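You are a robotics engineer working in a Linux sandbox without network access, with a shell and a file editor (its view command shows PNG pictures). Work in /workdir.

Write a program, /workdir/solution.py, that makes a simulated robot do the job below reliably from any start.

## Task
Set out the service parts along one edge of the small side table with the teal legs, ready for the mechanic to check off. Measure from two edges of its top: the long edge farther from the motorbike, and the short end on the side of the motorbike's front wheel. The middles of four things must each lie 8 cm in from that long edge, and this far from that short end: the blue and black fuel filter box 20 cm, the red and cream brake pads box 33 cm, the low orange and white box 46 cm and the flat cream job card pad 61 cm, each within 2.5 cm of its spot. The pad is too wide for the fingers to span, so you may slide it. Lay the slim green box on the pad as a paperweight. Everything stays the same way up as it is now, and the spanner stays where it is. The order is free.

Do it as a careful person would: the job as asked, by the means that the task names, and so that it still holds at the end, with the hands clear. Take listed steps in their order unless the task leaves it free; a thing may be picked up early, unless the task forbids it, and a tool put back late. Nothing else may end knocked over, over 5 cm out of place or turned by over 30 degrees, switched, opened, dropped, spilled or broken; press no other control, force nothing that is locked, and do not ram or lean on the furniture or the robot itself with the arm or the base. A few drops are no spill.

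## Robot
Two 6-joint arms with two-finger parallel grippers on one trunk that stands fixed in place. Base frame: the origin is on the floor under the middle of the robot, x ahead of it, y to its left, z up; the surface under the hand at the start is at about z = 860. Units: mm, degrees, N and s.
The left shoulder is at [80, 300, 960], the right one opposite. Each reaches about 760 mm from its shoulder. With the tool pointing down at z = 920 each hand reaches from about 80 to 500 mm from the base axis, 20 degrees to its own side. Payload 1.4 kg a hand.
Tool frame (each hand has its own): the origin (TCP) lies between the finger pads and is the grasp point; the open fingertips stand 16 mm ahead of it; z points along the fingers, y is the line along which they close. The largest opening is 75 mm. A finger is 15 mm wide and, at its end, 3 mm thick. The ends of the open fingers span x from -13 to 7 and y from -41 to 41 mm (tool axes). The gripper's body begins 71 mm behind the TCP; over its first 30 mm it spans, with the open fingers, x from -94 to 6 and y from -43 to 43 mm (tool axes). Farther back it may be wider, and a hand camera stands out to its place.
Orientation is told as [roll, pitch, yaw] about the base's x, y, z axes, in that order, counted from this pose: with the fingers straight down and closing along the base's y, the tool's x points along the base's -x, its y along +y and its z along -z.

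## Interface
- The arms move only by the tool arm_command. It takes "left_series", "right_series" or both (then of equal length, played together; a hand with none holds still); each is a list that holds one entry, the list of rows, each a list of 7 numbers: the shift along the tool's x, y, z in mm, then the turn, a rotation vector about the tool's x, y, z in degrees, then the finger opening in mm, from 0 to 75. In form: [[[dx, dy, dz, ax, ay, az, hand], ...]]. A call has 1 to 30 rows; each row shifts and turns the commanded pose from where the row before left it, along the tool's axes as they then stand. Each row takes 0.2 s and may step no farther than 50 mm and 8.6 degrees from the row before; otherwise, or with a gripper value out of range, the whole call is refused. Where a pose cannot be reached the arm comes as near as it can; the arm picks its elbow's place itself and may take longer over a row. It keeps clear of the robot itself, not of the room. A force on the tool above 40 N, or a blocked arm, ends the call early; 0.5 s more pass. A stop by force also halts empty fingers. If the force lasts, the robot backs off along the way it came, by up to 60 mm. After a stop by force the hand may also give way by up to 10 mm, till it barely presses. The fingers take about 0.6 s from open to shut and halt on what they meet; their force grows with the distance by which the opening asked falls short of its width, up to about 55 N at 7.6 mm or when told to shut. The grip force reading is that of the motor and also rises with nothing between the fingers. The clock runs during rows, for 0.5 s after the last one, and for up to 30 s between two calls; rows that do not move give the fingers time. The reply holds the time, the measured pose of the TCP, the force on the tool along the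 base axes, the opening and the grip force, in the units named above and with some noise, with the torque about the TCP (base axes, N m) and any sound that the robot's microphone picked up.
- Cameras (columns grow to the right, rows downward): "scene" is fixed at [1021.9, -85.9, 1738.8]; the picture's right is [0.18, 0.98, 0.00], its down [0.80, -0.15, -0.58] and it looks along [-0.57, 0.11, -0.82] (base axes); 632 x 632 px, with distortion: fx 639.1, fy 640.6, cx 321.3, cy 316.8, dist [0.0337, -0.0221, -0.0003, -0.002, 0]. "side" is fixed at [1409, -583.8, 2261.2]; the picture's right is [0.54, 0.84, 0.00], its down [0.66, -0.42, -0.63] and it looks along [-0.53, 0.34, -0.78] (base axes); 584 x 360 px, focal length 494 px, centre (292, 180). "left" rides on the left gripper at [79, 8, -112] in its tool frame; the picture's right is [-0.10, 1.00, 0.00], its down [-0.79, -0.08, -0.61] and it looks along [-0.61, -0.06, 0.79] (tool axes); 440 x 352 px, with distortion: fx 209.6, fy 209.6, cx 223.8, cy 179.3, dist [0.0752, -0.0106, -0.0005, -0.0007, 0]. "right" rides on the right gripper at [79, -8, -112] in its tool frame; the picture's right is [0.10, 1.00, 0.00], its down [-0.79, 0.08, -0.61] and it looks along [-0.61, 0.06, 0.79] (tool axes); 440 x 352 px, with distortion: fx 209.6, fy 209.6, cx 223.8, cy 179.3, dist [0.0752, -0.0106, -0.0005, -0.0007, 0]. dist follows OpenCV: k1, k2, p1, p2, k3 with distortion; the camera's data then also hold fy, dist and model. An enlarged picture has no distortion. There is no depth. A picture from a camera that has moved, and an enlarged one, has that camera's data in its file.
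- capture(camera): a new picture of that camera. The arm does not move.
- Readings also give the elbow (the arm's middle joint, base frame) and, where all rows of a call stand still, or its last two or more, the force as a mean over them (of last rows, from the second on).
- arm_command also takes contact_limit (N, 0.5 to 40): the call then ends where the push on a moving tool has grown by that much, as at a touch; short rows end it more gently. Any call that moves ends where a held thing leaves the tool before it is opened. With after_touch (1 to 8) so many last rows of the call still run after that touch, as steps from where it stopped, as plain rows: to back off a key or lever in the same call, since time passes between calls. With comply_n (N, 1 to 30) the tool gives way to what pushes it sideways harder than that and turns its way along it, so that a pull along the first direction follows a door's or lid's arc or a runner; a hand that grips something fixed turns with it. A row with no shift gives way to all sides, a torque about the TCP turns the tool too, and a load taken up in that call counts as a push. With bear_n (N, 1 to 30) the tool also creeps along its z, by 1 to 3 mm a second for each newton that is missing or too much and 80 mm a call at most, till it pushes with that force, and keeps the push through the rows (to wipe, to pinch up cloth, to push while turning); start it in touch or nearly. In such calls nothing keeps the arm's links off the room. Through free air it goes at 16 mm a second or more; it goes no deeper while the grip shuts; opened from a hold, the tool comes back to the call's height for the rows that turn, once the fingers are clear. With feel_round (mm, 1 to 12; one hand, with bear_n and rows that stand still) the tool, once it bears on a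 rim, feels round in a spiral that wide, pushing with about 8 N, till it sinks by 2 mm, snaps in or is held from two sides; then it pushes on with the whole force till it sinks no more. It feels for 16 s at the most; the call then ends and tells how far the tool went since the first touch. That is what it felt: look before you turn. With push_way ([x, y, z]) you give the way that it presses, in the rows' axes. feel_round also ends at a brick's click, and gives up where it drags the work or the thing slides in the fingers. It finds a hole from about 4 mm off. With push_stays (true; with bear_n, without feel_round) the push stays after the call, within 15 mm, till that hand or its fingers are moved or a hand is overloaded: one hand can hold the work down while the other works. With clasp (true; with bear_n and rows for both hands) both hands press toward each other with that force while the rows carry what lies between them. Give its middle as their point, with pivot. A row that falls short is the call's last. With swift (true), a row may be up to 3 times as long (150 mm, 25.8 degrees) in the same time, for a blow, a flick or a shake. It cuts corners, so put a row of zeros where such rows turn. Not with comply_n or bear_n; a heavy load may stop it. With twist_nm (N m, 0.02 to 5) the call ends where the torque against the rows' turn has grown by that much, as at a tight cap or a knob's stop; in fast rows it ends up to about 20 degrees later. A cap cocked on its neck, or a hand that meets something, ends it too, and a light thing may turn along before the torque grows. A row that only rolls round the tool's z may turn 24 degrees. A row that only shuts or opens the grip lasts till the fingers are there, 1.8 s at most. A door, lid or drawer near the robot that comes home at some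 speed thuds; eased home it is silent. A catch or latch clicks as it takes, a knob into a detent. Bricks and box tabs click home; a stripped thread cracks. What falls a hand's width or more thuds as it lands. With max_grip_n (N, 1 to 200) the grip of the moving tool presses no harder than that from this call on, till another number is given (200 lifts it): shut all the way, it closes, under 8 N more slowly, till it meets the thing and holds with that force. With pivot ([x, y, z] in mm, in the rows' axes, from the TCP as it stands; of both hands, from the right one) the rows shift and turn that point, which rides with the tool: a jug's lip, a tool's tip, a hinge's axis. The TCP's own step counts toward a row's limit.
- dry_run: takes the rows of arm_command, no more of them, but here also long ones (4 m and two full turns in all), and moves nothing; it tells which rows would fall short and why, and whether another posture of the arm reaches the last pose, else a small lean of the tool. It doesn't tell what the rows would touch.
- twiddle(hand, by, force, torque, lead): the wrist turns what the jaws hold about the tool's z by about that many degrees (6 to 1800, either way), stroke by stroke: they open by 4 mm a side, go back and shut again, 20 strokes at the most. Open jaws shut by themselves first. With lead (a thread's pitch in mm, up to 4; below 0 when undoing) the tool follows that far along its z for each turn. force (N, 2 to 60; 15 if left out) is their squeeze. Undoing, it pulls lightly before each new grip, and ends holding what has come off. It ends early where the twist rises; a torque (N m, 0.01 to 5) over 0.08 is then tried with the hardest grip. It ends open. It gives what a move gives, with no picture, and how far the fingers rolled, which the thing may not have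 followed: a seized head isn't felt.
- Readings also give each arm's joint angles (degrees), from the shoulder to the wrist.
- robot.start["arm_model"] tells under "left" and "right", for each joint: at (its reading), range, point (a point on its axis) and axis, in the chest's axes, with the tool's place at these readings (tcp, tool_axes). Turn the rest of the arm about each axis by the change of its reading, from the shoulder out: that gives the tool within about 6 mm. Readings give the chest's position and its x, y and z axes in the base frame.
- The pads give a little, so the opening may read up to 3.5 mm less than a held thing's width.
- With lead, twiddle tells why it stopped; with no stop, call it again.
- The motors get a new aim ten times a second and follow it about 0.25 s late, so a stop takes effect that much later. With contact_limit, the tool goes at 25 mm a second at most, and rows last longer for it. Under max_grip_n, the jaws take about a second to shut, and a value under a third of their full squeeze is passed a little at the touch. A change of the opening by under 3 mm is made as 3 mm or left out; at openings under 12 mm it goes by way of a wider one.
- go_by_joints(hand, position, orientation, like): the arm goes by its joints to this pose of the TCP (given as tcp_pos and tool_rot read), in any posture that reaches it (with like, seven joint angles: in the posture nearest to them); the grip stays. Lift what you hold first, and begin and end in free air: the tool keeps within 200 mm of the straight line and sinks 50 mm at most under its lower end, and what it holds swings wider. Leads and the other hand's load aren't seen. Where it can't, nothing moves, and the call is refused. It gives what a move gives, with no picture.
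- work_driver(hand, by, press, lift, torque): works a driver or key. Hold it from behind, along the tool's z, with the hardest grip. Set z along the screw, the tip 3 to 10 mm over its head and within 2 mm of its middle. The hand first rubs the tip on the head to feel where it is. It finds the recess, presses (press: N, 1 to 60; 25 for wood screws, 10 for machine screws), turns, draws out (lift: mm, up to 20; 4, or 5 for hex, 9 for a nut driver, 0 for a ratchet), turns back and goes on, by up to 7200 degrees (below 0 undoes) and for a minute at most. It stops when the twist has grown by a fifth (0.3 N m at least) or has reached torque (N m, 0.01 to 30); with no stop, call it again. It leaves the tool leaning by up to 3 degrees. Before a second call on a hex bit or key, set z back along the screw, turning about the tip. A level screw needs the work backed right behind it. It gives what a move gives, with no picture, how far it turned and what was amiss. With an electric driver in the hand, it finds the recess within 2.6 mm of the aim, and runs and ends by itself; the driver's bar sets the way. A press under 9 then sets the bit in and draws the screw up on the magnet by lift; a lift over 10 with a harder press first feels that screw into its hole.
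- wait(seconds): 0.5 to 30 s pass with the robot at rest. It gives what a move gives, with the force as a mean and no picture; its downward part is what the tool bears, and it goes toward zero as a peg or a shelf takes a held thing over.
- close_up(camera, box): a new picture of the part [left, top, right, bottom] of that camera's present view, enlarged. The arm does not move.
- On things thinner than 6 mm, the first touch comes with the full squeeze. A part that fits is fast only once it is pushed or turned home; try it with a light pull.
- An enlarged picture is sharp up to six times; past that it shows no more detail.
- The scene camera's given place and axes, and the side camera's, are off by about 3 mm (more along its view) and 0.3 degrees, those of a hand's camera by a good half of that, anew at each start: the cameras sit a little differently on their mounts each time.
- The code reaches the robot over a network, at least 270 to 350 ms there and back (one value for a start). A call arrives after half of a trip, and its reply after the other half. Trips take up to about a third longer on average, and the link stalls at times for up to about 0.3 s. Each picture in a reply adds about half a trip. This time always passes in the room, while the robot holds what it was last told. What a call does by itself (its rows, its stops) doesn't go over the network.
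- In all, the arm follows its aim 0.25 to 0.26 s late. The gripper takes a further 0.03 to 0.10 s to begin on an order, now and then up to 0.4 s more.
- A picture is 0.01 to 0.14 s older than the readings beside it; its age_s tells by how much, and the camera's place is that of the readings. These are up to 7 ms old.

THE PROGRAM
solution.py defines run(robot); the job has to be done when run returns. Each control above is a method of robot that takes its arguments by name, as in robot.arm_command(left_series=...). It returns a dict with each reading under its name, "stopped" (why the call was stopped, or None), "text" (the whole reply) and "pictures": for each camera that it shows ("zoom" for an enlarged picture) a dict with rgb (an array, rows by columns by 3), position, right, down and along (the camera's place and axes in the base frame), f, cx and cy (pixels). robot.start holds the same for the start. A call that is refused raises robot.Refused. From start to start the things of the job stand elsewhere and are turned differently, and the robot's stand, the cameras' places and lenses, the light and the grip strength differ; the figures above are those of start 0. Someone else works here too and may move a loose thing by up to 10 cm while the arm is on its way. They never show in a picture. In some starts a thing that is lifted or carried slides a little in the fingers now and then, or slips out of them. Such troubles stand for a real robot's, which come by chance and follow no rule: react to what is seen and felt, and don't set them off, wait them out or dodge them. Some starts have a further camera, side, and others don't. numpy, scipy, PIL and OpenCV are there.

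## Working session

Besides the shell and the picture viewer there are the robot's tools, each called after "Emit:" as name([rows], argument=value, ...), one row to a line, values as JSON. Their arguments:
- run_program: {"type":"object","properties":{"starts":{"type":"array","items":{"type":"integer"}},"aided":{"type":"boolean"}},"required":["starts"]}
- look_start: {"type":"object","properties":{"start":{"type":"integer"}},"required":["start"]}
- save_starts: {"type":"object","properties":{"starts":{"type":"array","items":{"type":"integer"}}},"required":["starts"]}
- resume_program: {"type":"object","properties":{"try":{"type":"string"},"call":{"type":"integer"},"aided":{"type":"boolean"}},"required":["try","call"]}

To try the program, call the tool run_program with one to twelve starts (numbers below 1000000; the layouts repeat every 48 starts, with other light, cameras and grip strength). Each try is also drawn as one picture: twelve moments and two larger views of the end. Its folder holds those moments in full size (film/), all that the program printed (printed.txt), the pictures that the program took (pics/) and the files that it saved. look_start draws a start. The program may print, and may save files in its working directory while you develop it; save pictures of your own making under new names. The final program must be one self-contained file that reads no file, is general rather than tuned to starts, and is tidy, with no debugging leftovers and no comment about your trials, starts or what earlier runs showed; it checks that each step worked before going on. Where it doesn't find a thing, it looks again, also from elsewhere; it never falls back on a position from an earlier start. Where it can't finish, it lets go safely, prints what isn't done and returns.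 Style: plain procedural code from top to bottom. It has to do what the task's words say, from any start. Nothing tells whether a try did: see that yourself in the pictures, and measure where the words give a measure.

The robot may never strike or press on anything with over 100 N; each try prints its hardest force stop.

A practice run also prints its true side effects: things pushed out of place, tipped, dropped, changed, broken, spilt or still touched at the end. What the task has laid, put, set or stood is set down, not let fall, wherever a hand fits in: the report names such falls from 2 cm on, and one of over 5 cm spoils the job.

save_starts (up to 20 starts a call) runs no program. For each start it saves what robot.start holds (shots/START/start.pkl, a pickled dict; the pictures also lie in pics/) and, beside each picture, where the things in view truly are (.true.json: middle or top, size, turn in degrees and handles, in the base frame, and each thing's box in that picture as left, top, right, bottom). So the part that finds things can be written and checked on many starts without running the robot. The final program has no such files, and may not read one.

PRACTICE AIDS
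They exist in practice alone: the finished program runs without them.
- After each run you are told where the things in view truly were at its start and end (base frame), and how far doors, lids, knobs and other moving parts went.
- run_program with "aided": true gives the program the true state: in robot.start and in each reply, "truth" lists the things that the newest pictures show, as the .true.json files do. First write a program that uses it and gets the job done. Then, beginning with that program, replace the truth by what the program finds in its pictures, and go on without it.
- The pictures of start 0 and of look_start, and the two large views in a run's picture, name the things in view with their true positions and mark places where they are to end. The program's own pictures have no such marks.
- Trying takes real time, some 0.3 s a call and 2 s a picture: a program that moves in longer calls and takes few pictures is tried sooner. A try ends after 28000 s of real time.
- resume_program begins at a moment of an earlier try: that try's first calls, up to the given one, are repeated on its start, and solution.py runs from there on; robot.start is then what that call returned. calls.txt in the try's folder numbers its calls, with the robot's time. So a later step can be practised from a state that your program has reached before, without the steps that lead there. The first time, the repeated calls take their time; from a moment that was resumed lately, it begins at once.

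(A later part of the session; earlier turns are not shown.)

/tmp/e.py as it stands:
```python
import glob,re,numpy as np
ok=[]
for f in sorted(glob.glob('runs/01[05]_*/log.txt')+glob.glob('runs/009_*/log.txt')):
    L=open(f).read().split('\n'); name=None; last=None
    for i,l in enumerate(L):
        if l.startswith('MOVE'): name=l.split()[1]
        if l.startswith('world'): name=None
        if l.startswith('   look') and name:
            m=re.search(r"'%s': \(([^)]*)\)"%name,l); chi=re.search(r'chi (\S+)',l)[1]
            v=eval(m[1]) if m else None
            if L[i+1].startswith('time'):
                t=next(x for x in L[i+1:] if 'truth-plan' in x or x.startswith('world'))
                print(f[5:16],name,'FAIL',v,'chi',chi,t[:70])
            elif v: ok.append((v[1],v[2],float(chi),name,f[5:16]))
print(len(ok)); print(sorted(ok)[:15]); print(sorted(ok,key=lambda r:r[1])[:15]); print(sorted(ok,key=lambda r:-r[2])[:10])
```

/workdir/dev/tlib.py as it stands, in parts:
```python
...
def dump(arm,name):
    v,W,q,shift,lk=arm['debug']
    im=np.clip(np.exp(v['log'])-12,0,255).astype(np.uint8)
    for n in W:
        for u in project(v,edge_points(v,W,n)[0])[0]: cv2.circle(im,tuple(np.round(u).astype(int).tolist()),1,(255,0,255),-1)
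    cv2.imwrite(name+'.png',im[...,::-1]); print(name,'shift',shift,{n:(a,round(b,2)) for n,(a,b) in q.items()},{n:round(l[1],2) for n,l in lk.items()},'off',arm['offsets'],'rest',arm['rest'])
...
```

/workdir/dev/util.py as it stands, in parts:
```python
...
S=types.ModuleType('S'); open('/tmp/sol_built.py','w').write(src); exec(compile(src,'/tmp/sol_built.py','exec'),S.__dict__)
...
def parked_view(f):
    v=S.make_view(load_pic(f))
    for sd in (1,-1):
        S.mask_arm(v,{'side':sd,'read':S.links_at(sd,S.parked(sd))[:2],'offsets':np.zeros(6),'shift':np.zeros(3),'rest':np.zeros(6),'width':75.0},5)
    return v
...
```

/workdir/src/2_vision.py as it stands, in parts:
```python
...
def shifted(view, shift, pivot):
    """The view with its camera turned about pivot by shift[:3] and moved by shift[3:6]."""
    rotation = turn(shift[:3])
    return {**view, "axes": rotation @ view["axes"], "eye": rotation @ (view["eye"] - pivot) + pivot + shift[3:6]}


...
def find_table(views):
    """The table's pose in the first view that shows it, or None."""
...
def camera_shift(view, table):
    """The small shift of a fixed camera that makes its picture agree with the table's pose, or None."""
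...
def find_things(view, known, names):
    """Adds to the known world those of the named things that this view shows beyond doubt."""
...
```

Emit:
run_program(starts=[25,26,27,28,29,30,31,32,34,35,37,38], aided=true)

```text
start 25: the program ran to its end; ended at 362 s after 184 calls; force stops 0; side effects: none; picture: runs/017_start25/film.png
truly, at the start (base frame, mm): job card pad middle [389.0, 134.0, 864.0], turned -90.0 degrees; side table top top [550.0, 50.0, 860.0], turned 90.0 degrees; jet kit box middle [628.0, 322.0, 875.0], turned 54.0 degrees; spark plug box middle [539.0, 277.0, 873.0], turned 95.0 degrees; fuel filter box middle [553.0, 150.0, 885.0], turned 0.0 degrees; brake pads box middle [645.0, 51.0, 902.0], turned -90.0 degrees; 12 mm spanner middle [710.0, 232.0, 863.0], turned -90.0 degrees
truly, at the end (base frame, mm): job card pad middle [416.0, 253.0, 864.0], turned -90.0 degrees; side table top top [550.0, 50.0, 860.0], turned 90.0 degrees; jet kit box middle [416.0, 113.0, 875.0], turned 0.0 degrees; spark plug box middle [417.0, 253.0, 882.0], turned 180.0 degrees; fuel filter box middle [416.0, -149.0, 885.0], turned 0.0 degrees; brake pads box middle [417.0, -19.0, 902.0], turned -3.0 degrees
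All parts are set out.

start 26: the program ran to its end; ended at 400 s after 223 calls; force stops 0; side effects: none; picture: runs/017_start26/film.png
truly, at the start (base frame, mm): job card pad middle [444.0, -11.0, 864.0], turned -90.0 degrees; side table top top [550.0, 0.0, 860.0], turned 90.0 degrees; jet kit box middle [568.0, 12.0, 875.0], turned 58.0 degrees; spark plug box middle [655.0, 110.0, 873.0], turned 30.0 degrees; fuel filter box middle [602.0, -220.0, 885.0], turned 0.0 degrees; brake pads box middle [519.0, -283.0, 902.0], turned -90.0 degrees; 12 mm spanner middle [710.0, -142.0, 863.0], turned -90.0 degrees
truly, at the end (base frame, mm): job card pad middle [418.0, 215.0, 864.0], turned -89.0 degrees; side table top top [550.0, 0.0, 860.0], turned 90.0 degrees; jet kit box middle [418.0, 66.0, 875.0], turned 90.0 degrees; spark plug box middle [421.0, 219.0, 882.0], turned 1.0 degrees; fuel filter box middle [412.0, -198.0, 885.0], turned -1.0 degrees; brake pads box middle [414.0, -70.0, 902.0], turned -90.0 degrees
All parts are set out.

start 27: the program ran to its end; ended at 496 s after 263 calls; force stops 0; side effects: none; picture: runs/017_start27/film.png
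truly, at the start (base frame, mm): job card pad middle [403.0, -55.0, 864.0], turned -90.0 degrees; side table top top [550.0, 50.0, 860.0], turned 90.0 degrees; jet kit box middle [474.0, 86.0, 875.0], turned 100.0 degrees; spark plug box middle [627.0, 248.0, 873.0], turned -106.0 degrees; fuel filter box middle [522.0, -155.0, 885.0], turned 0.0 degrees; brake pads box middle [631.0, -299.0, 902.0], turned -90.0 degrees; 12 mm spanner middle [710.0, -1.0, 863.0], turned -90.0 degrees
truly, at the end (base frame, mm): job card pad middle [421.0, 261.0, 864.0], turned -88.0 degrees; side table top top [550.0, 50.0, 860.0], turned 90.0 degrees; jet kit box middle [415.0, 111.0, 875.0], turned -180.0 degrees; spark plug box middle [416.0, 264.0, 882.0], turned -179.0 degrees; fuel filter box middle [415.0, -152.0, 885.0], turned 0.0 degrees; brake pads box middle [412.0, -20.0, 902.0], turned -177.0 degrees
Trying again: the job card pad is not where it was
Trying again: the orange and white box is not where it was
All parts are set out.

start 28: the program ran to its end; ended at 414 s after 226 calls; force stops 0; side effects: none; picture: runs/017_start28/film.png
truly, at the start (base frame, mm): job card pad middle [397.0, 9.0, 864.0], turned -90.0 degrees; side table top top [550.0, 50.0, 860.0], turned 90.0 degrees; jet kit box middle [529.0, 110.0, 875.0], turned 158.0 degrees; spark plug box middle [585.0, 356.0, 873.0], turned 1.0 degrees; fuel filter box middle [633.0, 15.0, 885.0], turned 0.0 degrees; brake pads box middle [532.0, -112.0, 902.0], turned -90.0 degrees; 12 mm spanner middle [710.0, 97.0, 863.0], turned -90.0 degrees
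truly, at the end (base frame, mm): job card pad middle [422.0, 256.0, 864.0], turned -90.0 degrees; side table top top [550.0, 50.0, 860.0], turned 90.0 degrees; jet kit box middle [414.0, 113.0, 875.0], turned 180.0 degrees; spark plug box middle [424.0, 257.0, 882.0], turned 0.0 degrees; fuel filter box middle [414.0, -149.0, 885.0], turned 0.0 degrees; brake pads box middle [415.0, -23.0, 902.0], turned -1.0 degrees
Trying again: the brake pads box is not where it was
All parts are set out.

start 29: the program ran to its end; ended at 392 s after 210 calls; force stops 0; side effects: none; picture: runs/017_start29/film.png
truly, at the start (base frame, mm): job card pad middle [413.0, 13.0, 864.0], turned -90.0 degrees; side table top top [550.0, 50.0, 860.0], turned 90.0 degrees; jet kit box middle [559.0, 34.0, 875.0], turned 63.0 degrees; spark plug box middle [549.0, 141.0, 873.0], turned -87.0 degrees; fuel filter box middle [575.0, -128.0, 885.0], turned 0.0 degrees; brake pads box middle [491.0, -291.0, 902.0], turned -90.0 degrees
truly, at the end (base frame, mm): job card pad middle [414.0, 262.0, 864.0], turned -90.0 degrees; side table top top [550.0, 50.0, 860.0], turned 90.0 degrees; jet kit box middle [419.0, 112.0, 875.0], turned 94.0 degrees; spark plug box middle [417.0, 264.0, 882.0], turned -1.0 degrees; fuel filter box middle [414.0, -153.0, 885.0], turned 0.0 degrees; brake pads box middle [414.0, -20.0, 902.0], turned -89.0 degrees
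Trying again: the job card pad is not where it was
All parts are set out.

start 30: the program ran to its end; ended at 401 s after 222 calls; force stops 0; side effects: none; picture: runs/017_start30/film.png
truly, at the start (base frame, mm): job card pad middle [415.0, 431.0, 864.0], turned -90.0 degrees; side table top top [550.0, 150.0, 860.0], turned 90.0 degrees; jet kit box middle [536.0, 328.0, 875.0], turned 73.0 degrees; spark plug box middle [580.0, 469.0, 873.0], turned 41.0 degrees; fuel filter box middle [582.0, 229.0, 885.0], turned 0.0 degrees; brake pads box middle [595.0, 78.0, 902.0], turned -90.0 degrees
truly, at the end (base frame, mm): job card pad middle [414.0, 358.0, 864.0], turned -91.0 degrees; side table top top [550.0, 150.0, 860.0], turned 90.0 degrees; jet kit box middle [417.0, 208.0, 875.0], turned 1.0 degrees; spark plug box middle [418.0, 357.0, 882.0], turned 0.0 degrees; fuel filter box middle [416.0, -53.0, 885.0], turned 0.0 degrees; brake pads box middle [411.0, 78.0, 902.0], turned -2.0 degrees
Trying again: the left arm stopped: stopped in row 5 (left hand): the held thing left the tool; the commanded pose is now the measured one
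Trying again: the green box is not where it was
All parts are set out.

start 31: the program ran to its end; ended at 325 s after 177 calls; force stops 0; side effects: none; picture: runs/017_start31/film.png
truly, at the start (base frame, mm): job card pad middle [387.0, 89.0, 864.0], turned -90.0 degrees; side table top top [550.0, 50.0, 860.0], turned 90.0 degrees; jet kit box middle [588.0, 91.0, 875.0], turned -19.0 degrees; spark plug box middle [565.0, 240.0, 873.0], turned 47.0 degrees; fuel filter box middle [524.0, -110.0, 885.0], turned 0.0 degrees; brake pads box middle [512.0, -303.0, 902.0], turned -90.0 degrees; 12 mm spanner middle [710.0, 9.0, 863.0], turned -90.0 degrees
truly, at the end (base frame, mm): job card pad middle [416.0, 253.0, 864.0], turned -89.0 degrees; side table top top [550.0, 50.0, 860.0], turned 90.0 degrees; jet kit box middle [414.0, 112.0, 875.0], turned -1.0 degrees; spark plug box middle [415.0, 253.0, 882.0], turned 0.0 degrees; fuel filter box middle [414.0, -149.0, 885.0], turned 1.0 degrees; brake pads box middle [413.0, -20.0, 902.0], turned -90.0 degrees
All parts are set out.

start 32: the program ran to its end; ended at 546 s after 296 calls; force stops 0; side effects: none; picture: runs/017_start32/film.png
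truly, at the start (base frame, mm): job card pad middle [415.0, 193.0, 864.0], turned -90.0 degrees; side table top top [550.0, 50.0, 860.0], turned 90.0 degrees; jet kit box middle [616.0, 191.0, 875.0], turned -74.0 degrees; spark plug box middle [668.0, 337.0, 873.0], turned -140.0 degrees; fuel filter box middle [489.0, 15.0, 885.0], turned 0.0 degrees; brake pads box middle [690.0, -38.0, 902.0], turned -90.0 degrees; 12 mm spanner middle [710.0, 134.0, 863.0], turned -90.0 degrees
truly, at the end (base frame, mm): job card pad middle [419.0, 256.0, 864.0], turned -90.0 degrees; side table top top [550.0, 50.0, 860.0], turned 90.0 degrees; jet kit box middle [411.0, 103.0, 875.0], turned -5.0 degrees; spark plug box middle [422.0, 255.0, 882.0], turned 180.0 degrees; fuel filter box middle [415.0, -152.0, 885.0], turned 0.0 degrees; brake pads box middle [421.0, -21.0, 902.0], turned -178.0 degrees
Trying again: the job card pad is not where it was
Trying again: the job card pad is not where it was
Trying again: the job card pad is not where it was
Trying again: the job card pad is not where it was
Trying again: the job card pad is not where it was
Trying again: the job card pad is not where it was
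Trying again: the job card pad is not where it was
All parts are set out.

start 34: the program ran to its end; ended at 345 s after 191 calls; force stops 0; side effects: none; picture: runs/017_start34/film.png
truly, at the start (base frame, mm): job card pad middle [401.0, 65.0, 864.0], turned -90.0 degrees; side table top top [550.0, 50.0, 860.0], turned 90.0 degrees; jet kit box middle [588.0, 159.0, 875.0], turned -159.0 degrees; spark plug box middle [541.0, 360.0, 873.0], turned -2.0 degrees; fuel filter box middle [535.0, 33.0, 885.0], turned 0.0 degrees; brake pads box middle [690.0, -169.0, 902.0], turned -90.0 degrees; 12 mm spanner middle [710.0, 90.0, 863.0], turned -90.0 degrees
truly, at the end (base frame, mm): job card pad middle [423.0, 261.0, 864.0], turned -90.0 degrees; side table top top [550.0, 50.0, 860.0], turned 90.0 degrees; jet kit box middle [418.0, 111.0, 875.0], turned -180.0 degrees; spark plug box middle [423.0, 262.0, 882.0], turned 0.0 degrees; fuel filter box middle [417.0, -148.0, 885.0], turned 0.0 degrees; brake pads box middle [422.0, -18.0, 902.0], turned -177.0 degrees
All parts are set out.

start 35: the program ran to its end; ended at 395 s after 216 calls; force stops 0; side effects: none; picture: runs/017_start35/film.png
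truly, at the start (base frame, mm): job card pad middle [400.0, 168.0, 864.0], turned -90.0 degrees; side table top top [550.0, 0.0, 860.0], turned 90.0 degrees; jet kit box middle [559.0, 119.0, 875.0], turned -134.0 degrees; spark plug box middle [634.0, 240.0, 873.0], turned -86.0 degrees; fuel filter box middle [652.0, -40.0, 885.0], turned 0.0 degrees; brake pads box middle [544.0, -102.0, 902.0], turned -90.0 degrees; 12 mm spanner middle [710.0, 98.0, 863.0], turned -90.0 degrees
truly, at the end (base frame, mm): job card pad middle [417.0, 216.0, 864.0], turned -88.0 degrees; side table top top [550.0, 0.0, 860.0], turned 90.0 degrees; jet kit box middle [413.0, 64.0, 875.0], turned -174.0 degrees; spark plug box middle [418.0, 210.0, 882.0], turned -1.0 degrees; fuel filter box middle [416.0, -200.0, 885.0], turned 0.0 degrees; brake pads box middle [415.0, -67.0, 902.0], turned -89.0 degrees
Trying again: the job card pad is not where it was
Trying again: the fuel filter box is not where it was
All parts are set out.

start 37: the program ran to its end; ended at 351 s after 179 calls; force stops 0; side effects: none; picture: runs/017_start37/film.png
truly, at the start (base frame, mm): job card pad middle [389.0, 99.0, 864.0], turned -90.0 degrees; side table top top [500.0, 0.0, 860.0], turned 90.0 degrees; jet kit box middle [488.0, 82.0, 875.0], turned -108.0 degrees; spark plug box middle [496.0, 333.0, 873.0], turned 57.0 degrees; fuel filter box middle [542.0, -123.0, 885.0], turned 0.0 degrees; brake pads box middle [442.0, -27.0, 902.0], turned -90.0 degrees; 12 mm spanner middle [660.0, 88.0, 863.0], turned -90.0 degrees
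truly, at the end (base frame, mm): job card pad middle [371.0, 207.0, 864.0], turned -90.0 degrees; side table top top [500.0, 0.0, 860.0], turned 90.0 degrees; jet kit box middle [364.0, 61.0, 875.0], turned -6.0 degrees; spark plug box middle [373.0, 208.0, 882.0], turned 0.0 degrees; fuel filter box middle [367.0, -200.0, 885.0], turned -1.0 degrees; brake pads box middle [364.0, -72.0, 902.0], turned -90.0 degrees
Trying again: the orange and white box is not where it was
All parts are set out.

start 38: the program ran to its end; ended at 355 s after 190 calls; force stops 0; side effects: none; picture: runs/017_start38/film.png
truly, at the start (base frame, mm): job card pad middle [398.0, -81.0, 864.0], turned -90.0 degrees; side table top top [550.0, 50.0, 860.0], turned 90.0 degrees; jet kit box middle [538.0, 91.0, 875.0], turned 5.0 degrees; spark plug box middle [711.0, 149.0, 873.0], turned 108.0 degrees; fuel filter box middle [599.0, -99.0, 885.0], turned 0.0 degrees; brake pads box middle [495.0, -286.0, 902.0], turned -90.0 degrees
truly, at the end (base frame, mm): job card pad middle [421.0, 254.0, 864.0], turned -90.0 degrees; side table top top [550.0, 50.0, 860.0], turned 90.0 degrees; jet kit box middle [418.0, 109.0, 875.0], turned 0.0 degrees; spark plug box middle [426.0, 256.0, 882.0], turned 121.0 degrees; fuel filter box middle [415.0, -151.0, 885.0], turned 0.0 degrees; brake pads box middle [411.0, -18.0, 902.0], turned -89.0 degrees
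All parts are set out.
```

```bash
cd /workdir && sed -i "s#runs/01\[05\]_\*/log.txt')+glob.glob('runs/009_\*/log.txt')#runs/01[67]_*/log.txt')#" /tmp/e.py && python3 /tmp/e.py; grep -vE "^   find|^(left|right|chest|time)" runs/017_start32/log.txt | sed -E "s/array//g; s/'//g" | cut -c1-200 | head -50; ls runs/017_start32 | head -40
```

```text
016_start18 pad FAIL (0.92, -0.3, 0.2) chi 1.0       truth-plan pad [ -6.6 -64.8   0.    0.2   0. ] width 55.8
016_start21 green FAIL (1.04, 0.94, 0.18) chi 11.8       truth-plan green [-46.2  26.8   0.    2.7   0. ] width 75.1
016_start23 pad FAIL (1.01, -0.34, 0.07) chi 2.6       truth-plan pad [-45.1 -65.7   0.    0.1   0. ] width 75.0
017_start27 pad FAIL (0.83, -0.45, 0.1) chi 7.2       truth-plan pad [ 18.7 -93.3   0.   -0.    0. ] width 56.7
017_start27 fuel FAIL (1.04, 1.08, 0.88) chi 1.0       truth-plan fuel [2.3 1.6 0.  1.3 0. ] width 75.1
017_start28 brake FAIL (1.02, 0.98, 0.39) chi 1.7       truth-plan brake [-1.7 -8.6  0.   0.3  0. ] width 74.7
017_start29 pad FAIL (0.91, -0.42, 0.06) chi 1.5       truth-plan pad [-22.1 -78.1   0.    0.    0. ] width 56.0
017_start30 green FAIL (1.04, -0.34, 0.03) chi 10.7       truth-plan green [ 47.6 -22.3   0.   -1.3   0. ] width 75.1
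017_start32 pad FAIL (1.02, 0.79, 0.43) chi 1.2       truth-plan pad [ 11.8 -10.1   0.   -0.2   0. ] width 75.1
017_start32 pad FAIL (1.02, 0.8, 0.43) chi 1.1       truth-plan pad [ 11.8 -10.1   0.   -0.2   0. ] width 75.1
017_start32 pad FAIL (1.02, 0.79, 0.43) chi 1.3       truth-plan pad [ 11.8 -10.1   0.   -0.2   0. ] width 75.1
017_start32 pad FAIL (1.02, 0.8, 0.43) chi 1.2       truth-plan pad [ 11.8 -10.1   0.   -0.2   0. ] width 75.1
017_start32 pad FAIL (1.02, 0.8, 0.43) chi 1.2       truth-plan pad [ 11.8 -10.1   0.   -0.2   0. ] width 75.1
017_start32 pad FAIL (1.02, 0.8, 0.43) chi 1.0       truth-plan pad [ 11.8 -10.1   0.   -0.2   0. ] width 75.1
017_start32 pad FAIL (1.02, 0.81, 0.43) chi 1.1       truth-plan pad [ 11.8 -10.1   0.   -0.2   0. ] width 75.1
017_start35 pad FAIL (0.92, 0.36, 0.16) chi 5.2       truth-plan pad [16.3 70.8  0.  -0.2  0. ] width 55.9
017_start35 fuel FAIL (1.02, 2.25, 0.41) chi 3.0       truth-plan fuel [-3.3 -4.   0.   0.3  0. ] width 74.9
017_start37 jet FAIL (1.03, 1.08, 0.43) chi 3.3       truth-plan jet [-8.7 -2.4  0.  -0.2  0. ] width 74.6
377
[(0.46, 0.84, 0.4, 'pad', '016_start16'), (0.48, 0.45, 0.4, 'pad', '017_start32'), (0.52, 0.84, 0.1, 'pad', '017_start37'), (0.52, 0.97, 0.6, 'pad', '017_start37'), (0.53, 0.84, 1.1, 'pad', '016_start18'), (0.56, 0.88, 1.5, 'pad', '017_start29'), (0.56, 0.9, 0.4, 'pad', '016_start24'), (0.6, 0.81, 1.3, 'pad', '016_start24'), (0.6, 0.93, 0.8, 'pad', '017_start31'), (0.6, 0.94, 0.9, 'pad', '016_start16'), (0.61, 0.49, 0.3, 'pad', '017_start32'), (0.62, 0.76, 0.9, 'pad', '016_start16'), (0.62, 0.78, 2.2, 'pad', '016_start16'), (0.63, 0.51, 5.1, 'pad', '017_start28'), (0.63, 0.63, 4.9, 'pad', '017_start31')]
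[(0.48, 0.45, 0.4, 'pad', '017_start32'), (0.84, 0.48, 0.4, 'pad', '017_start32'), (0.82, 0.49, 0.9, 'pad', '017_start27'), (0.61, 0.49, 0.3, 'pad', '017_start32'), (0.63, 0.51, 5.1, 'pad', '017_start28'), (0.84, 0.51, 3.4, 'pad', '017_start32'), (1.07, 0.53, 1.4, 'green', '017_start32'), (0.92, 0.54, 1.4, 'pad', '017_start27'), (0.67, 0.55, 1.9, 'pad', '017_start28'), (0.78, 0.56, 4.3, 'pad', '016_start21'), (0.96, 0.56, 4.9, 'green', '017_start32'), (1.11, 0.57, 1.1, 'jet', '017_start26'), (1.2, 0.58, 0.9, 'fuel', '016_start19'), (1.24, 0.58, 7.0, 'jet', '017_start35'), (1.41, 0.59, 2.1, 'brake', '016_start19')]
[(1.61, 0.77, 14.2, 'brake', '016_start24'), (1.6, 0.65, 11.8, 'fuel', '016_start23'), (2.04, 0.83, 10.0, 'fuel', '017_start35'), (1.44, 0.66, 9.2, 'brake', '016_start24'), (0.81, 0.75, 8.9, 'pad', '016_start16'), (1.12, 0.62, 8.7, 'jet', '017_start29'), (2.35, 0.65, 8.1, 'fuel', '016_start18'), (0.94, 0.82, 8.0, 'brake', '017_start38'), (0.91, 0.74, 7.8, 'pad', '016_start16'), (0.95, 0.74, 7.6, 'pad', '016_start23')]
bike 6389 794.3680638152282 863.67029576933 -231.05807552936477
table [544.4  59.8 840.   90.3] {scene: ([-0.1, -0.3,  0. , -0.4,  0.2,  1.6]), side: ([ 0.3, -0.3,  0.3,  0.3,  5. ,  2.3])} {fuel: ([ 419.6, -140.9]), brake: ([418.8, -10.9]), jet: ([418.1, 119.1]),
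world {green: ([673., 352.,  40.]), fuel: ([493.,  25.,  -1.]), pad: ([403., 203., 270.]), brake: ([695., -26.,  90.]), jet: ([621., 203., 106.]), spanner: ([718., 154.,  88.])} off {fuel: 182, brake:
   seen-truth {pad: ([-12.,  10.,   0.]), jet: ([ 5., 12., -0.]), green: ([ 5., 15.,  0.]), fuel: ([ 4., 10., -1.]), brake: ([ 5., 12., -0.])} tipped []
MOVE pad press left lean 15.0 twist 0.0 p [ 1.9  1.1 21.6] gap 56 cost 0.6 route [[403.0, 203.0, 864.0, 270.0], [417.0, 269.0, 864.0, 270.0]] t 31.1
   look 2 [ 0.4 -2.  -1.3  8.5  2.8 -2.4] chi 1.2 table 0.92 {pad: (1.02, 0.79, 0.43), jet: (0.57, 0.72, 0.21)}
      truth-plan pad [ 11.8 -10.1   0.   -0.2   0. ] width 75.1
world {green: ([673., 352.,  40.]), fuel: ([493.,  25.,  -1.]), pad: ([403., 203., 270.]), brake: ([695., -26.,  90.]), jet: ([621., 203., 106.]), spanner: ([718., 154.,  88.])} off {fuel: 182, brake:
   seen-truth {pad: ([-12.,  10.,   0.]), jet: ([ 5., 12., -0.]), green: ([ 5., 15.,  0.]), fuel: ([ 4., 10., -1.]), brake: ([ 5., 12., -0.])} tipped []
MOVE pad press left lean 15.0 twist 0.0 p [ 1.5  1.5 21.6] gap 56 cost 0.6 route [[403.0, 203.0, 864.0, 270.0], [417.0, 269.0, 864.0, 270.0]] t 48.1
   look 4 [ 0.3 -1.9 -1.2  8.2  3.3 -2. ] chi 1.1 table 0.88 {pad: (1.02, 0.8, 0.43), jet: (0.64, 0.74, 0.25)}
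      truth-plan pad [ 11.8 -10.1   0.   -0.2   0. ] width 75.1
world {green: ([673., 352.,  40.]), fuel: ([493.,  25.,  -1.]), pad: ([403., 203., 270.]), brake: ([695., -26.,  90.]), jet: ([621., 203., 106.]), spanner: ([718., 154.,  88.])} off {fuel: 182, brake:
   seen-truth {pad: ([-12.,  10.,   0.]), jet: ([ 5., 12., -0.]), green: ([ 5., 15.,  0.]), fuel: ([ 4., 10., -1.]), brake: ([ 5., 12., -0.])} tipped []
MOVE pad press left lean 15.0 twist 0.0 p [ 1.1  1.9 21.6] gap 56 cost 0.6 route [[403.0, 203.0, 864.0, 270.0], [417.0, 269.0, 864.0, 270.0]] t 65.3
   look 6 [ 0.3 -2.  -1.1  8.   3.6 -2.7] chi 1.3 table 0.9 {pad: (1.02, 0.79, 0.43), jet: (0.56, 0.73, 0.3)}
      truth-plan pad [ 11.8 -10.1   0.   -0.2   0. ] width 75.1
world {green: ([673., 352.,  40.]), fuel: ([493.,  25.,  -1.]), pad: ([403., 203., 270.]), brake: ([695., -26.,  90.]), jet: ([621., 203., 106.]), spanner: ([719., 180.,  88.])} off {fuel: 182, brake:
   seen-truth {pad: ([-12.,  10.,   0.]), jet: ([ 5., 12., -0.]), green: ([ 5., 15.,  0.]), fuel: ([ 4., 10., -1.]), brake: ([ 5., 12., -0.])} tipped []
MOVE pad press left lean 15.0 twist 0.0 p [ 0.6  2.1 21.6] gap 56 cost 0.6 route [[403.0, 203.0, 864.0, 270.0], [417.0, 269.0, 864.0, 270.0]] t 82.4
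   look 8 [ 0.4 -2.  -1.3  8.4  2.8 -2.3] chi 1.2 table 0.9 {pad: (1.02, 0.8, 0.43), jet: (0.57, 0.7, 0.2)}
      truth-plan pad [ 11.8 -10.1   0.   -0.2   0. ] width 75.1
world {green: ([673., 352.,  40.]), fuel: ([493.,  25.,  -1.]), pad: ([403., 203., 270.]), brake: ([695., -26.,  90.]), jet: ([621., 203., 106.]), spanner: ([719., 178.,  88.])} off {fuel: 182, brake:
   seen-truth {pad: ([-12.,  10.,   0.]), jet: ([ 5., 12., -0.]), green: ([ 5., 15.,  0.]), fuel: ([ 4., 10., -1.]), brake: ([ 5., 12., -0.])} tipped []
MOVE pad press left lean 15.0 twist 0.0 p [ 0.   2.1 21.6] gap 56 cost 0.6 route [[403.0, 203.0, 864.0, 270.0], [417.0, 269.0, 864.0, 270.0]] t 100.4
   look 10 [ 0.4 -2.  -1.3  8.5  3.2 -2.6] chi 1.2 table 0.88 {pad: (1.02, 0.8, 0.43), jet: (0.61, 0.72, 0.23)}
      truth-plan pad [ 11.8 -10.1   0.   -0.2   0. ] width 75.1
world {green: ([673., 352.,  40.]), fuel: ([493.,  25.,  -1.]), pad: ([403., 203., 270.]), brake: ([695., -26.,  90.]), jet: ([621., 203., 106.]), spanner: ([718., 154.,  88.])} off {fuel: 182, brake:
   seen-truth {pad: ([-12.,  10.,   0.]), jet: ([ 5., 12., -0.]), green: ([ 5., 15.,  0.]), fuel: ([ 4., 10., -1.]), brake: ([ 5., 12., -0.])} tipped []
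MOVE pad press left lean 15.0 twist 0.0 p [-0.6  2.1 21.6] gap 56 cost 0.6 route [[403.0, 203.0, 864.0, 270.0], [417.0, 269.0, 864.0, 270.0]] t 118.5
   look 12 [ 0.5 -2.1 -1.2  7.7  0.7 -1.7] chi 1.0 table 0.85 {pad: (1.02, 0.8, 0.43), jet: (0.62, 0.74, 0.18)}
      truth-plan pad [ 11.8 -10.1   0.   -0.2   0. ] width 75.1
world {green: ([673., 352.,  40.]), fuel: ([493.,  25.,  -1.]), pad: ([403., 203., 270.]), brake: ([695., -27.,  90.]), jet: ([621., 203., 106.]), spanner: ([718., 154.,  88.])} off {fuel: 182, brake:
   seen-truth {pad: ([-12.,  10.,   0.]), jet: ([ 5., 12., -0.]), green: ([ 5., 15.,  0.]), fuel: ([ 4., 10., -1.]), brake: ([ 5., 11., -0.])} tipped []
MOVE pad press left lean 15.0 twist 0.0 p [-1.1  1.9 21.6] gap 56 cost 0.6 route [[403.0, 203.0, 864.0, 270.0], [417.0, 269.0, 864.0, 270.0]] t 136.9
   look 14 [ 0.5 -2.  -1.3  8.5  2.5 -2.3] chi 1.1 table 0.87 {pad: (1.02, 0.81, 0.43), jet: (0.59, 0.73, 0.1)}
      truth-plan pad [ 11.8 -10.1   0.   -0.2   0. ] width 75.1
world {green: ([673., 352.,  40.]), fuel: ([493.,  25.,  -1.]), pad: ([419., 203.,  90.]), brake: ([695., -26.,  90.]), jet: ([621., 203., 106.]), spanner: ([718., 154.,  88.])} off {fuel: 182, brake:
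   seen-truth {pad: ([ 4., 10.,  0.]), jet: ([ 5., 12., -0.]), green: ([ 5., 15.,  0.]), fuel: ([ 4., 10., -1.]), brake: ([ 5., 12., -0.])} tipped []
MOVE pad press left lean 15.0 twist 0.0 p [-2.1 -0.6 21.6] gap 56 cost 0.7 route [[419.0, 203.0, 864.0, 90.0], [417.0, 269.0, 864.0, 90.0]] t 154.4
   look 16 [ 0.5 -2.1 -1.4  8.7  3.3 -2.4] chi 1.3 table 0.86 {pad: (1.01, 0.9, 0.78), jet: (0.78, 0.79, 0.26)}
   look 17 [-0.6 -0.3  0.3 -4.2  1.1  6.1] chi 5.6 table 0.71 {fuel: (0.74, 0.79, 0.64), pad: (1.03, 0.93, 0.72), brake: (0.13, 1.74, 0.99), jet: (0.9, 0.97, 0.67)}
   look 18 [-0.2 -0.1 -0.2 -2.   4.1  0.2] chi 2.6 table 0.71 {fuel: (0.72, 1.0, 0.69), pad: (1.02, 0.79, 0.72), jet: (0.63, 0.85, 0.65)}
   down 6.1 [1.9 1.3 6.3]
   down 0.1 [2.2 0.9 7.2]
   down -0.3 [ 2.5  1.1 10.8]
   look 19 [-0.5 -0.2 -0.  -1.2  2.5 -0.5] chi 2.0 table 0.72 {fuel: (0.07, 0.59, 0.9), pad: (0.92, 0.66, 0.81), brake: (0.69, 1.24, 0.71), jet: (0.18, 0.14, 0.75)}
   pressed at [ 1.2 -0.4 22.1]
      truth-plan pad [ -4.7 -10.3   0.   -0.2   0. ] width 56.0
   drag [-6.9 14.1  0.4] [  9.3 -13.   15.6] [2.9, -3.3, 7.6]
bike2.pkl
calls.txt
film
film.png
log.txt
pics
printed.txt
solution.py
v01_scene.jpg
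v02_left.jpg
v03_scene.jpg
v04_left.jpg
v05_scene.jpg
v06_left.jpg
v07_scene.jpg
v08_left.jpg
v09_scene.jpg
v10_left.jpg
v11_scene.jpg
v12_left.jpg
v13_scene.jpg
v14_left.jpg
v15_scene.jpg
v16_left.jpg
v17_left.jpg
v18_left.jpg
v19_left.jpg
v20_scene.jpg
v21_left.jpg
v22_left.jpg
v23_left.jpg
v24_left.jpg
v25_scene.jpg
v26_left.jpg
v27_left.jpg
v28_left.jpg
v29_left.jpg
v30_scene.jpg
v31_left.jpg
v32_left.jpg
```

```bash
cd /workdir && python3 - <<'E'
import cv2,numpy as np
d='runs/017_start32/'
a=cv2.imread(d+'v01_scene.jpg'); b=cv2.imread(d+'v15_scene.jpg'); c=cv2.imread(d+'v02_left.jpg')
import glob
raw=cv2.imread(sorted(glob.glob(d+'pics/*scene.png'))[1])
print(a.shape,c.shape)
out=np.hstack([cv2.resize(a,(880,880)),cv2.resize(raw,(880,880))]); c=cv2.resize(c,None,fx=2,fy=2)
out=np.vstack([out,np.hstack([c,np.zeros_like(c)])]); cv2.imwrite('viz/a.png',out)
E
cat dev/v2.py dev/util.py
```

```text
(632, 632, 3) (352, 440, 3)
from util import *
import re
for r in sorted(glob.glob('/workdir/runs/01[05]_start*'))[int(sys.argv[1])::2]:
    r=r.split('/')[-1]; fs=sorted(glob.glob(f'/workdir/runs/{r}/pics/*_scene.png'))
    v=parked_view(fs[1]); table=S.find_table([v]); shift=S.camera_shift(v,table); out=[]
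    pics=[fs[2],fs[-1]]+([fs[7]] if r=='015_start12' else [])
    for f in pics:
        v=parked_view(f); v=S.shifted(v,shift,v['eye']); W=S.find_things(v,{'table':table},list(S.TITLE))
        out.append((W['pad'][[0,1,3]].round(),round(S.likeness(v,S.colours(v,W),W,'pad'),2),len(W)) if 'pad' in W else None)
    print(r,out,flush=True)
import sys,glob,time,types
sys.path.insert(0,'/workdir/dev')
from common import starts,load,save,montage,pickle,np,cv2,json
src=''.join(open(f).read() for f in sorted(glob.glob('/workdir/src/[0-9]_*.py')))
S=types.ModuleType('S'); open('/tmp/sol_built.py','w').write(src); exec(compile(src,'/tmp/sol_built.py','exec'),S.__dict__)
np.set_printoptions(precision=1,suppress=True,linewidth=200,legacy='1.25')
NAMES={'side table top':'table','fuel filter box':'fuel','brake pads box':'brake','jet kit box':'jet','job card pad':'pad','spark plug box':'green','12 mm spanner':'spanner'}
def world_of(T):
    W={}
    for n,t in T.items():
        if 'centre' in t: W[NAMES[n]]=np.array([*t['centre'][:2],t['foot_top_z'][0]+S.SIZE[NAMES[n]][2]/2,t['yaw']])
        else: W['table']=np.array([*t['top'][:2],840.,t['yaw']])+np.append(S.spin(t['yaw'])[:,1]*10,0)
    return W
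def rot_of(rpy): return S.Rotation.from_euler('xyz',rpy,degrees=True).as_matrix()@S.DOWN
def draw(v,W,scale=1):
    im=cv2.resize(np.clip(np.exp(v['log'])-12,0,255).astype(np.uint8),None,fx=scale,fy=scale,interpolation=cv2.INTER_CUBIC)
    fr=cv2.resize(v['free'].astype(np.uint8),None,fx=scale,fy=scale,interpolation=cv2.INTER_NEAREST)
    cv2.drawContours(im,cv2.findContours(fr,cv2.RETR_LIST,cv2.CHAIN_APPROX_NONE)[0],-1,(0,255,255),1)
    for n in W:
        P,_=S.edge_points(v,W,n)
        for u in S.project(v,P)[0]: cv2.circle(im,tuple(np.round(((u+.5)*scale-.5)).astype(int).tolist()),1,(255,0,255),-1)
    return im
def mask_arms(v,d):
    for h,side in S.SIDE.items():
        p=np.array(d[h+'_tcp_pos']); R=rot_of(d[h+'_tool_rot']); pts=S.links_at(side,S.joints_for(side,p,R))[2]
        for b in [part@R.T+p for part in S.hand_parts(side,75)]+[np.vstack([S.CUBE*80+pts[k],S.CUBE*80+pts[k+1]]) for k in (1,2,3)]:
            v['free']=v['free']&~S.outline(v,b,5)
def parked_starts(): return sorted({int(p.split('start')[-1].split('/')[0]) for p in glob.glob('/workdir/runs/*/park.pkl')})
def load_parked(s,cam):
    pics,arms=pickle.load(open(sorted(glob.glob(f'/workdir/runs/*_start{s}/park.pkl'))[-1],'rb'))
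    v=S.make_view(pics[cam])
    for a in arms: S.mask_arm(v,a,5)
    return v
def load_pic(f):
    d=json.load(open(f[:-4]+'.json')); d={k:(np.array(v) if isinstance(v,list) else v) for k,v in d.items()}
    d['rgb']=cv2.imread(f)[...,::-1].copy(); return d
def parked_view(f):
    v=S.make_view(load_pic(f))
    for sd in (1,-1):
        S.mask_arm(v,{'side':sd,'read':S.links_at(sd,S.parked(sd))[:2],'offsets':np.zeros(6),'shift':np.zeros(3),'rest':np.zeros(6),'width':75.0},5)
    return v
def survey_pics(run):
    fs=sorted(glob.glob(f'/workdir/runs/{run}/pics/*_scene.png')); return fs[2],fs[-1]
```

View /workdir/viz/a.png

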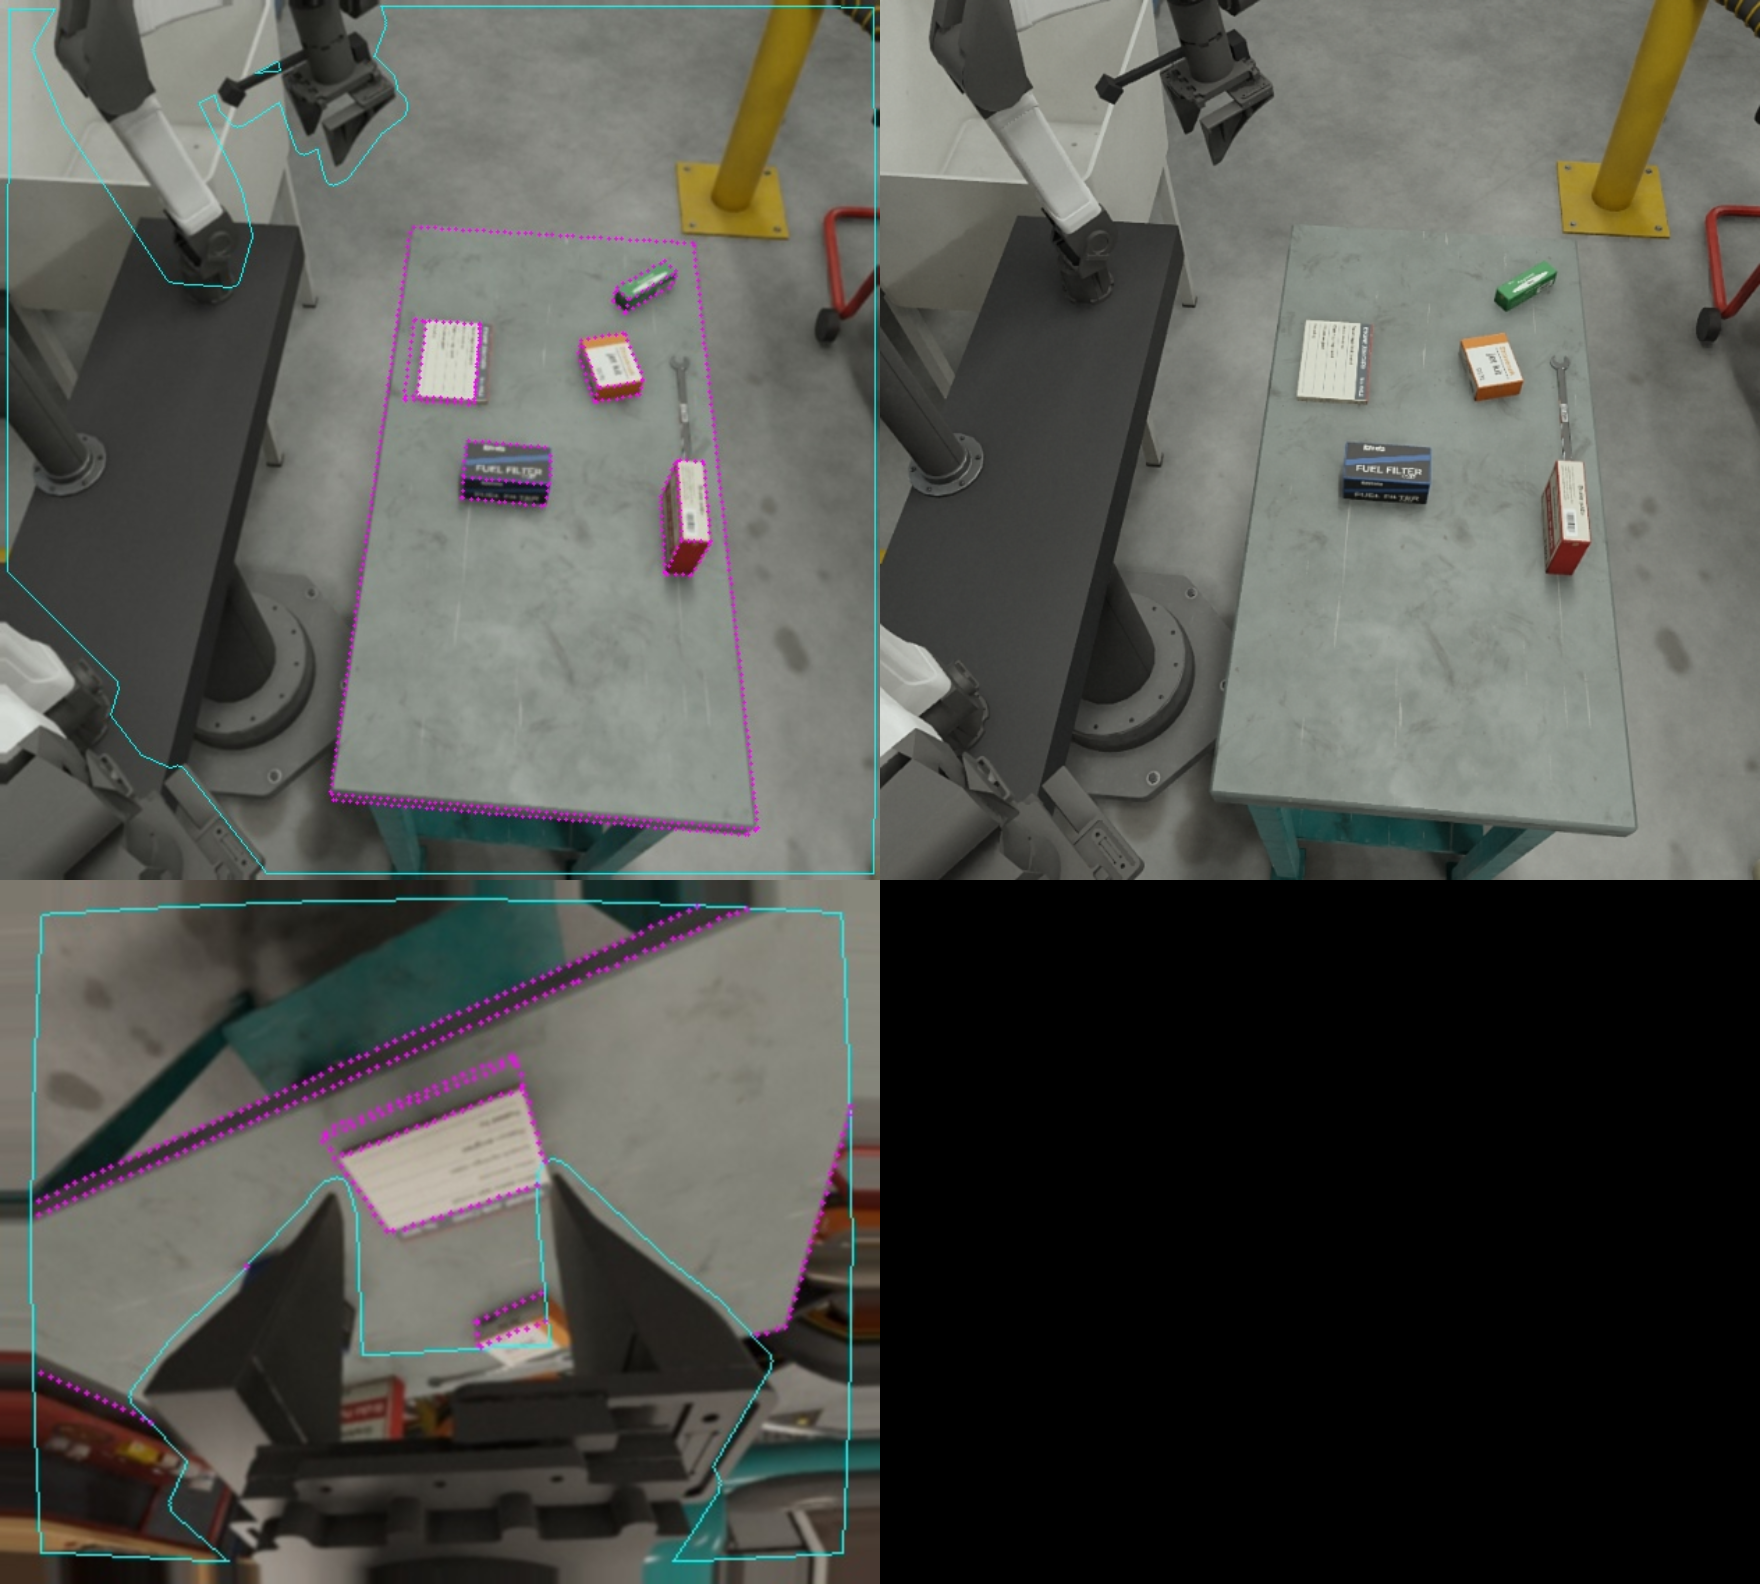

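```bash
cd /workdir && cat > dev/v3.py <<'E'
from util import *
import os
# cache survey views of all runs: (run, view, world)
out=[]
runs=sorted(glob.glob('/workdir/runs/01[0567]_start*'))[int(sys.argv[1])::2]
for r in runs:
    r=r.split('/')[-1]; fs=sorted(glob.glob(f'/workdir/runs/{r}/pics/*_scene.png'))
    v=parked_view(fs[1]); table=S.find_table([v])
    if table is None: print(r,'no table'); continue
    shift=S.camera_shift(v,table)
    for f in [fs[2],fs[-1]]:
        v=parked_view(f); v=S.shifted(v,shift,v['eye']); W=S.find_things(v,{'table':table},list(S.TITLE))
        out.append((r,f,shift,W)); print(r,len(W),W.get('pad'),flush=True)
pickle.dump(out,open(f'/tmp/surv{sys.argv[1]}.pkl','wb'))
E
cd dev; (OMP_NUM_THREADS=1 timeout 560 python3 v3.py 0 > /tmp/o0 2>&1 & OMP_NUM_THREADS=1 timeout 560 python3 v3.py 1 > /tmp/o1 2>&1; wait); cat /tmp/o0 /tmp/o1 | sort | awk '{printf "%s   ", $0; if (NR%2==0) print ""}'
```

```text
010_start1 6 [388.6  60.5 864.5  89.3]   010_start1 6 [425.1 211.8 864.5  88.9]   
010_start2 6 [423.1 254.  864.5  90.3]   010_start2 6 [423.4  13.6 864.5  90.4]   
010_start3 6 [413.7 260.  864.5  87.5]   010_start3 6 [418.5 -88.9 864.5  89.9]   
010_start4 6 [422.7 352.7 864.5  90.5]   010_start4 6 [424.7 210.4 864.5  89.8]   
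010_start5 6 [402.4 -27.3 864.5  90. ]   010_start5 6 [405.6 358.4 864.5  90.6]   
010_start6 6 [406.6  82.4 864.5  90. ]   010_start6 6 [410.  250.3 864.5  90.1]   
010_start7 6 [ 424.9 -108.   864.5   90.3]   010_start7 6 [413.8 245.4 864.5  89.6]   
010_start8 6 [416.6 261.7 864.5  69.6]   010_start8 6 [437.9 -82.  864.5  90. ]   
015_start10 6 [332.9 165.8 864.5  90.2]   015_start10 6 [369.6 218.3 864.5  89.1]   
015_start11 6 [336.5  96.7 864.5  90. ]   015_start11 6 [359.9 219.7 864.5  90.5]   
015_start12 6 [399.1 254.6 864.5  92. ]   015_start12 6 [476.1  49.4 864.5  90. ]   
015_start13 6 [417.6 261.  864.5  91. ]   015_start13 6 [421.7 203.4 864.5  90.2]   
015_start15 6 [407.8  98.4 864.5  89.8]   015_start15 6 [412.3 366.4 864.5  90.8]   
015_start33 6 [398.8 200.4 864.5  90.6]   015_start33 6 [532.9 -52.  864.5  90.2]   
015_start4 6 [418.  349.8 864.5  88. ]   015_start4 6 [424.7 210.4 864.5  89.8]   
015_start9 6 [359.4 261.1 864.5  90.1]   015_start9 6 [385.9 226.6 864.5  89.8]   
016_start16 6 [417.8 270.5 864.5  88.6]   016_start16 6 [448.6 -19.  864.5  89.6]   
016_start18 6 [411.6  -2.2 864.5  89.8]   016_start18 6 [417.9 263.1 864.5  91.8]   
016_start19 6 [340.7 190.7 864.5  90.7]   016_start19 6 [368.6 204.9 864.5  90.1]   
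016_start20 6 [ 364.6 -183.9  864.5   90.1]   016_start20 6 [354.  256.1 864.5  89.7]   
016_start21 6 [368.7 206.2 864.5  90.7]   016_start21 6 [398.   78.7 864.5  90.2]   
016_start22 6 [365.8 258.4 864.5  89.7]   016_start22 6 [386.   31.  864.5  90. ]   
016_start23 6 [406.4 255.1 864.5  90.1]   016_start23 6 [428.1 -80.3 864.5  89.9]   
016_start24 6 [389.5 111.4 864.5  90.2]   016_start24 6 [419.2 257.7 864.5  90.9]   
017_start25 6 [392.6 133.7 864.5  89.8]   017_start25 6 [419.9 252.3 864.5  89.2]   
017_start26 6 [422.8 216.3 864.5  91.1]   017_start26 6 [448.7  -9.4 864.5  90. ]   
017_start27 6 [401.3 -56.7 864.5  90. ]   017_start27 6 [419.6 259.  864.5  91.1]   
017_start28 6 [401.1  19.1 864.5  89.9]   017_start28 6 [425.7 266.5 864.5  90.5]   
017_start29 6 [414.1  13.1 864.5  90. ]   017_start29 6 [414.9 262.7 864.5  89.9]   
017_start30 6 [413.9 357.1 864.5  89.1]   017_start30 6 [414.9 430.4 864.5  89.9]   
017_start31 6 [391.4  92.4 864.5  90.1]   017_start31 6 [420.5 255.9 864.5  90.8]   
017_start32 6 [403.3 203.1 864.5 270.2]   017_start32 6 [423.9 265.9 864.5  90.3]   
017_start34 6 [407.   69.  864.5  89.8]   017_start34 6 [429.8 265.4 864.5  90.3]   
017_start35 6 [402.7 173.2 864.5  90.2]   017_start35 6 [419.4 221.6 864.5  92.2]   
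017_start37 6 [381.5 203.6 864.5  90.3]   017_start37 6 [399.3  95.3 864.5  89.8]   
017_start38 6 [404.3 -77.4 864.5  90. ]   017_start38 6 [426.3 258.  864.5  90. ]   
```

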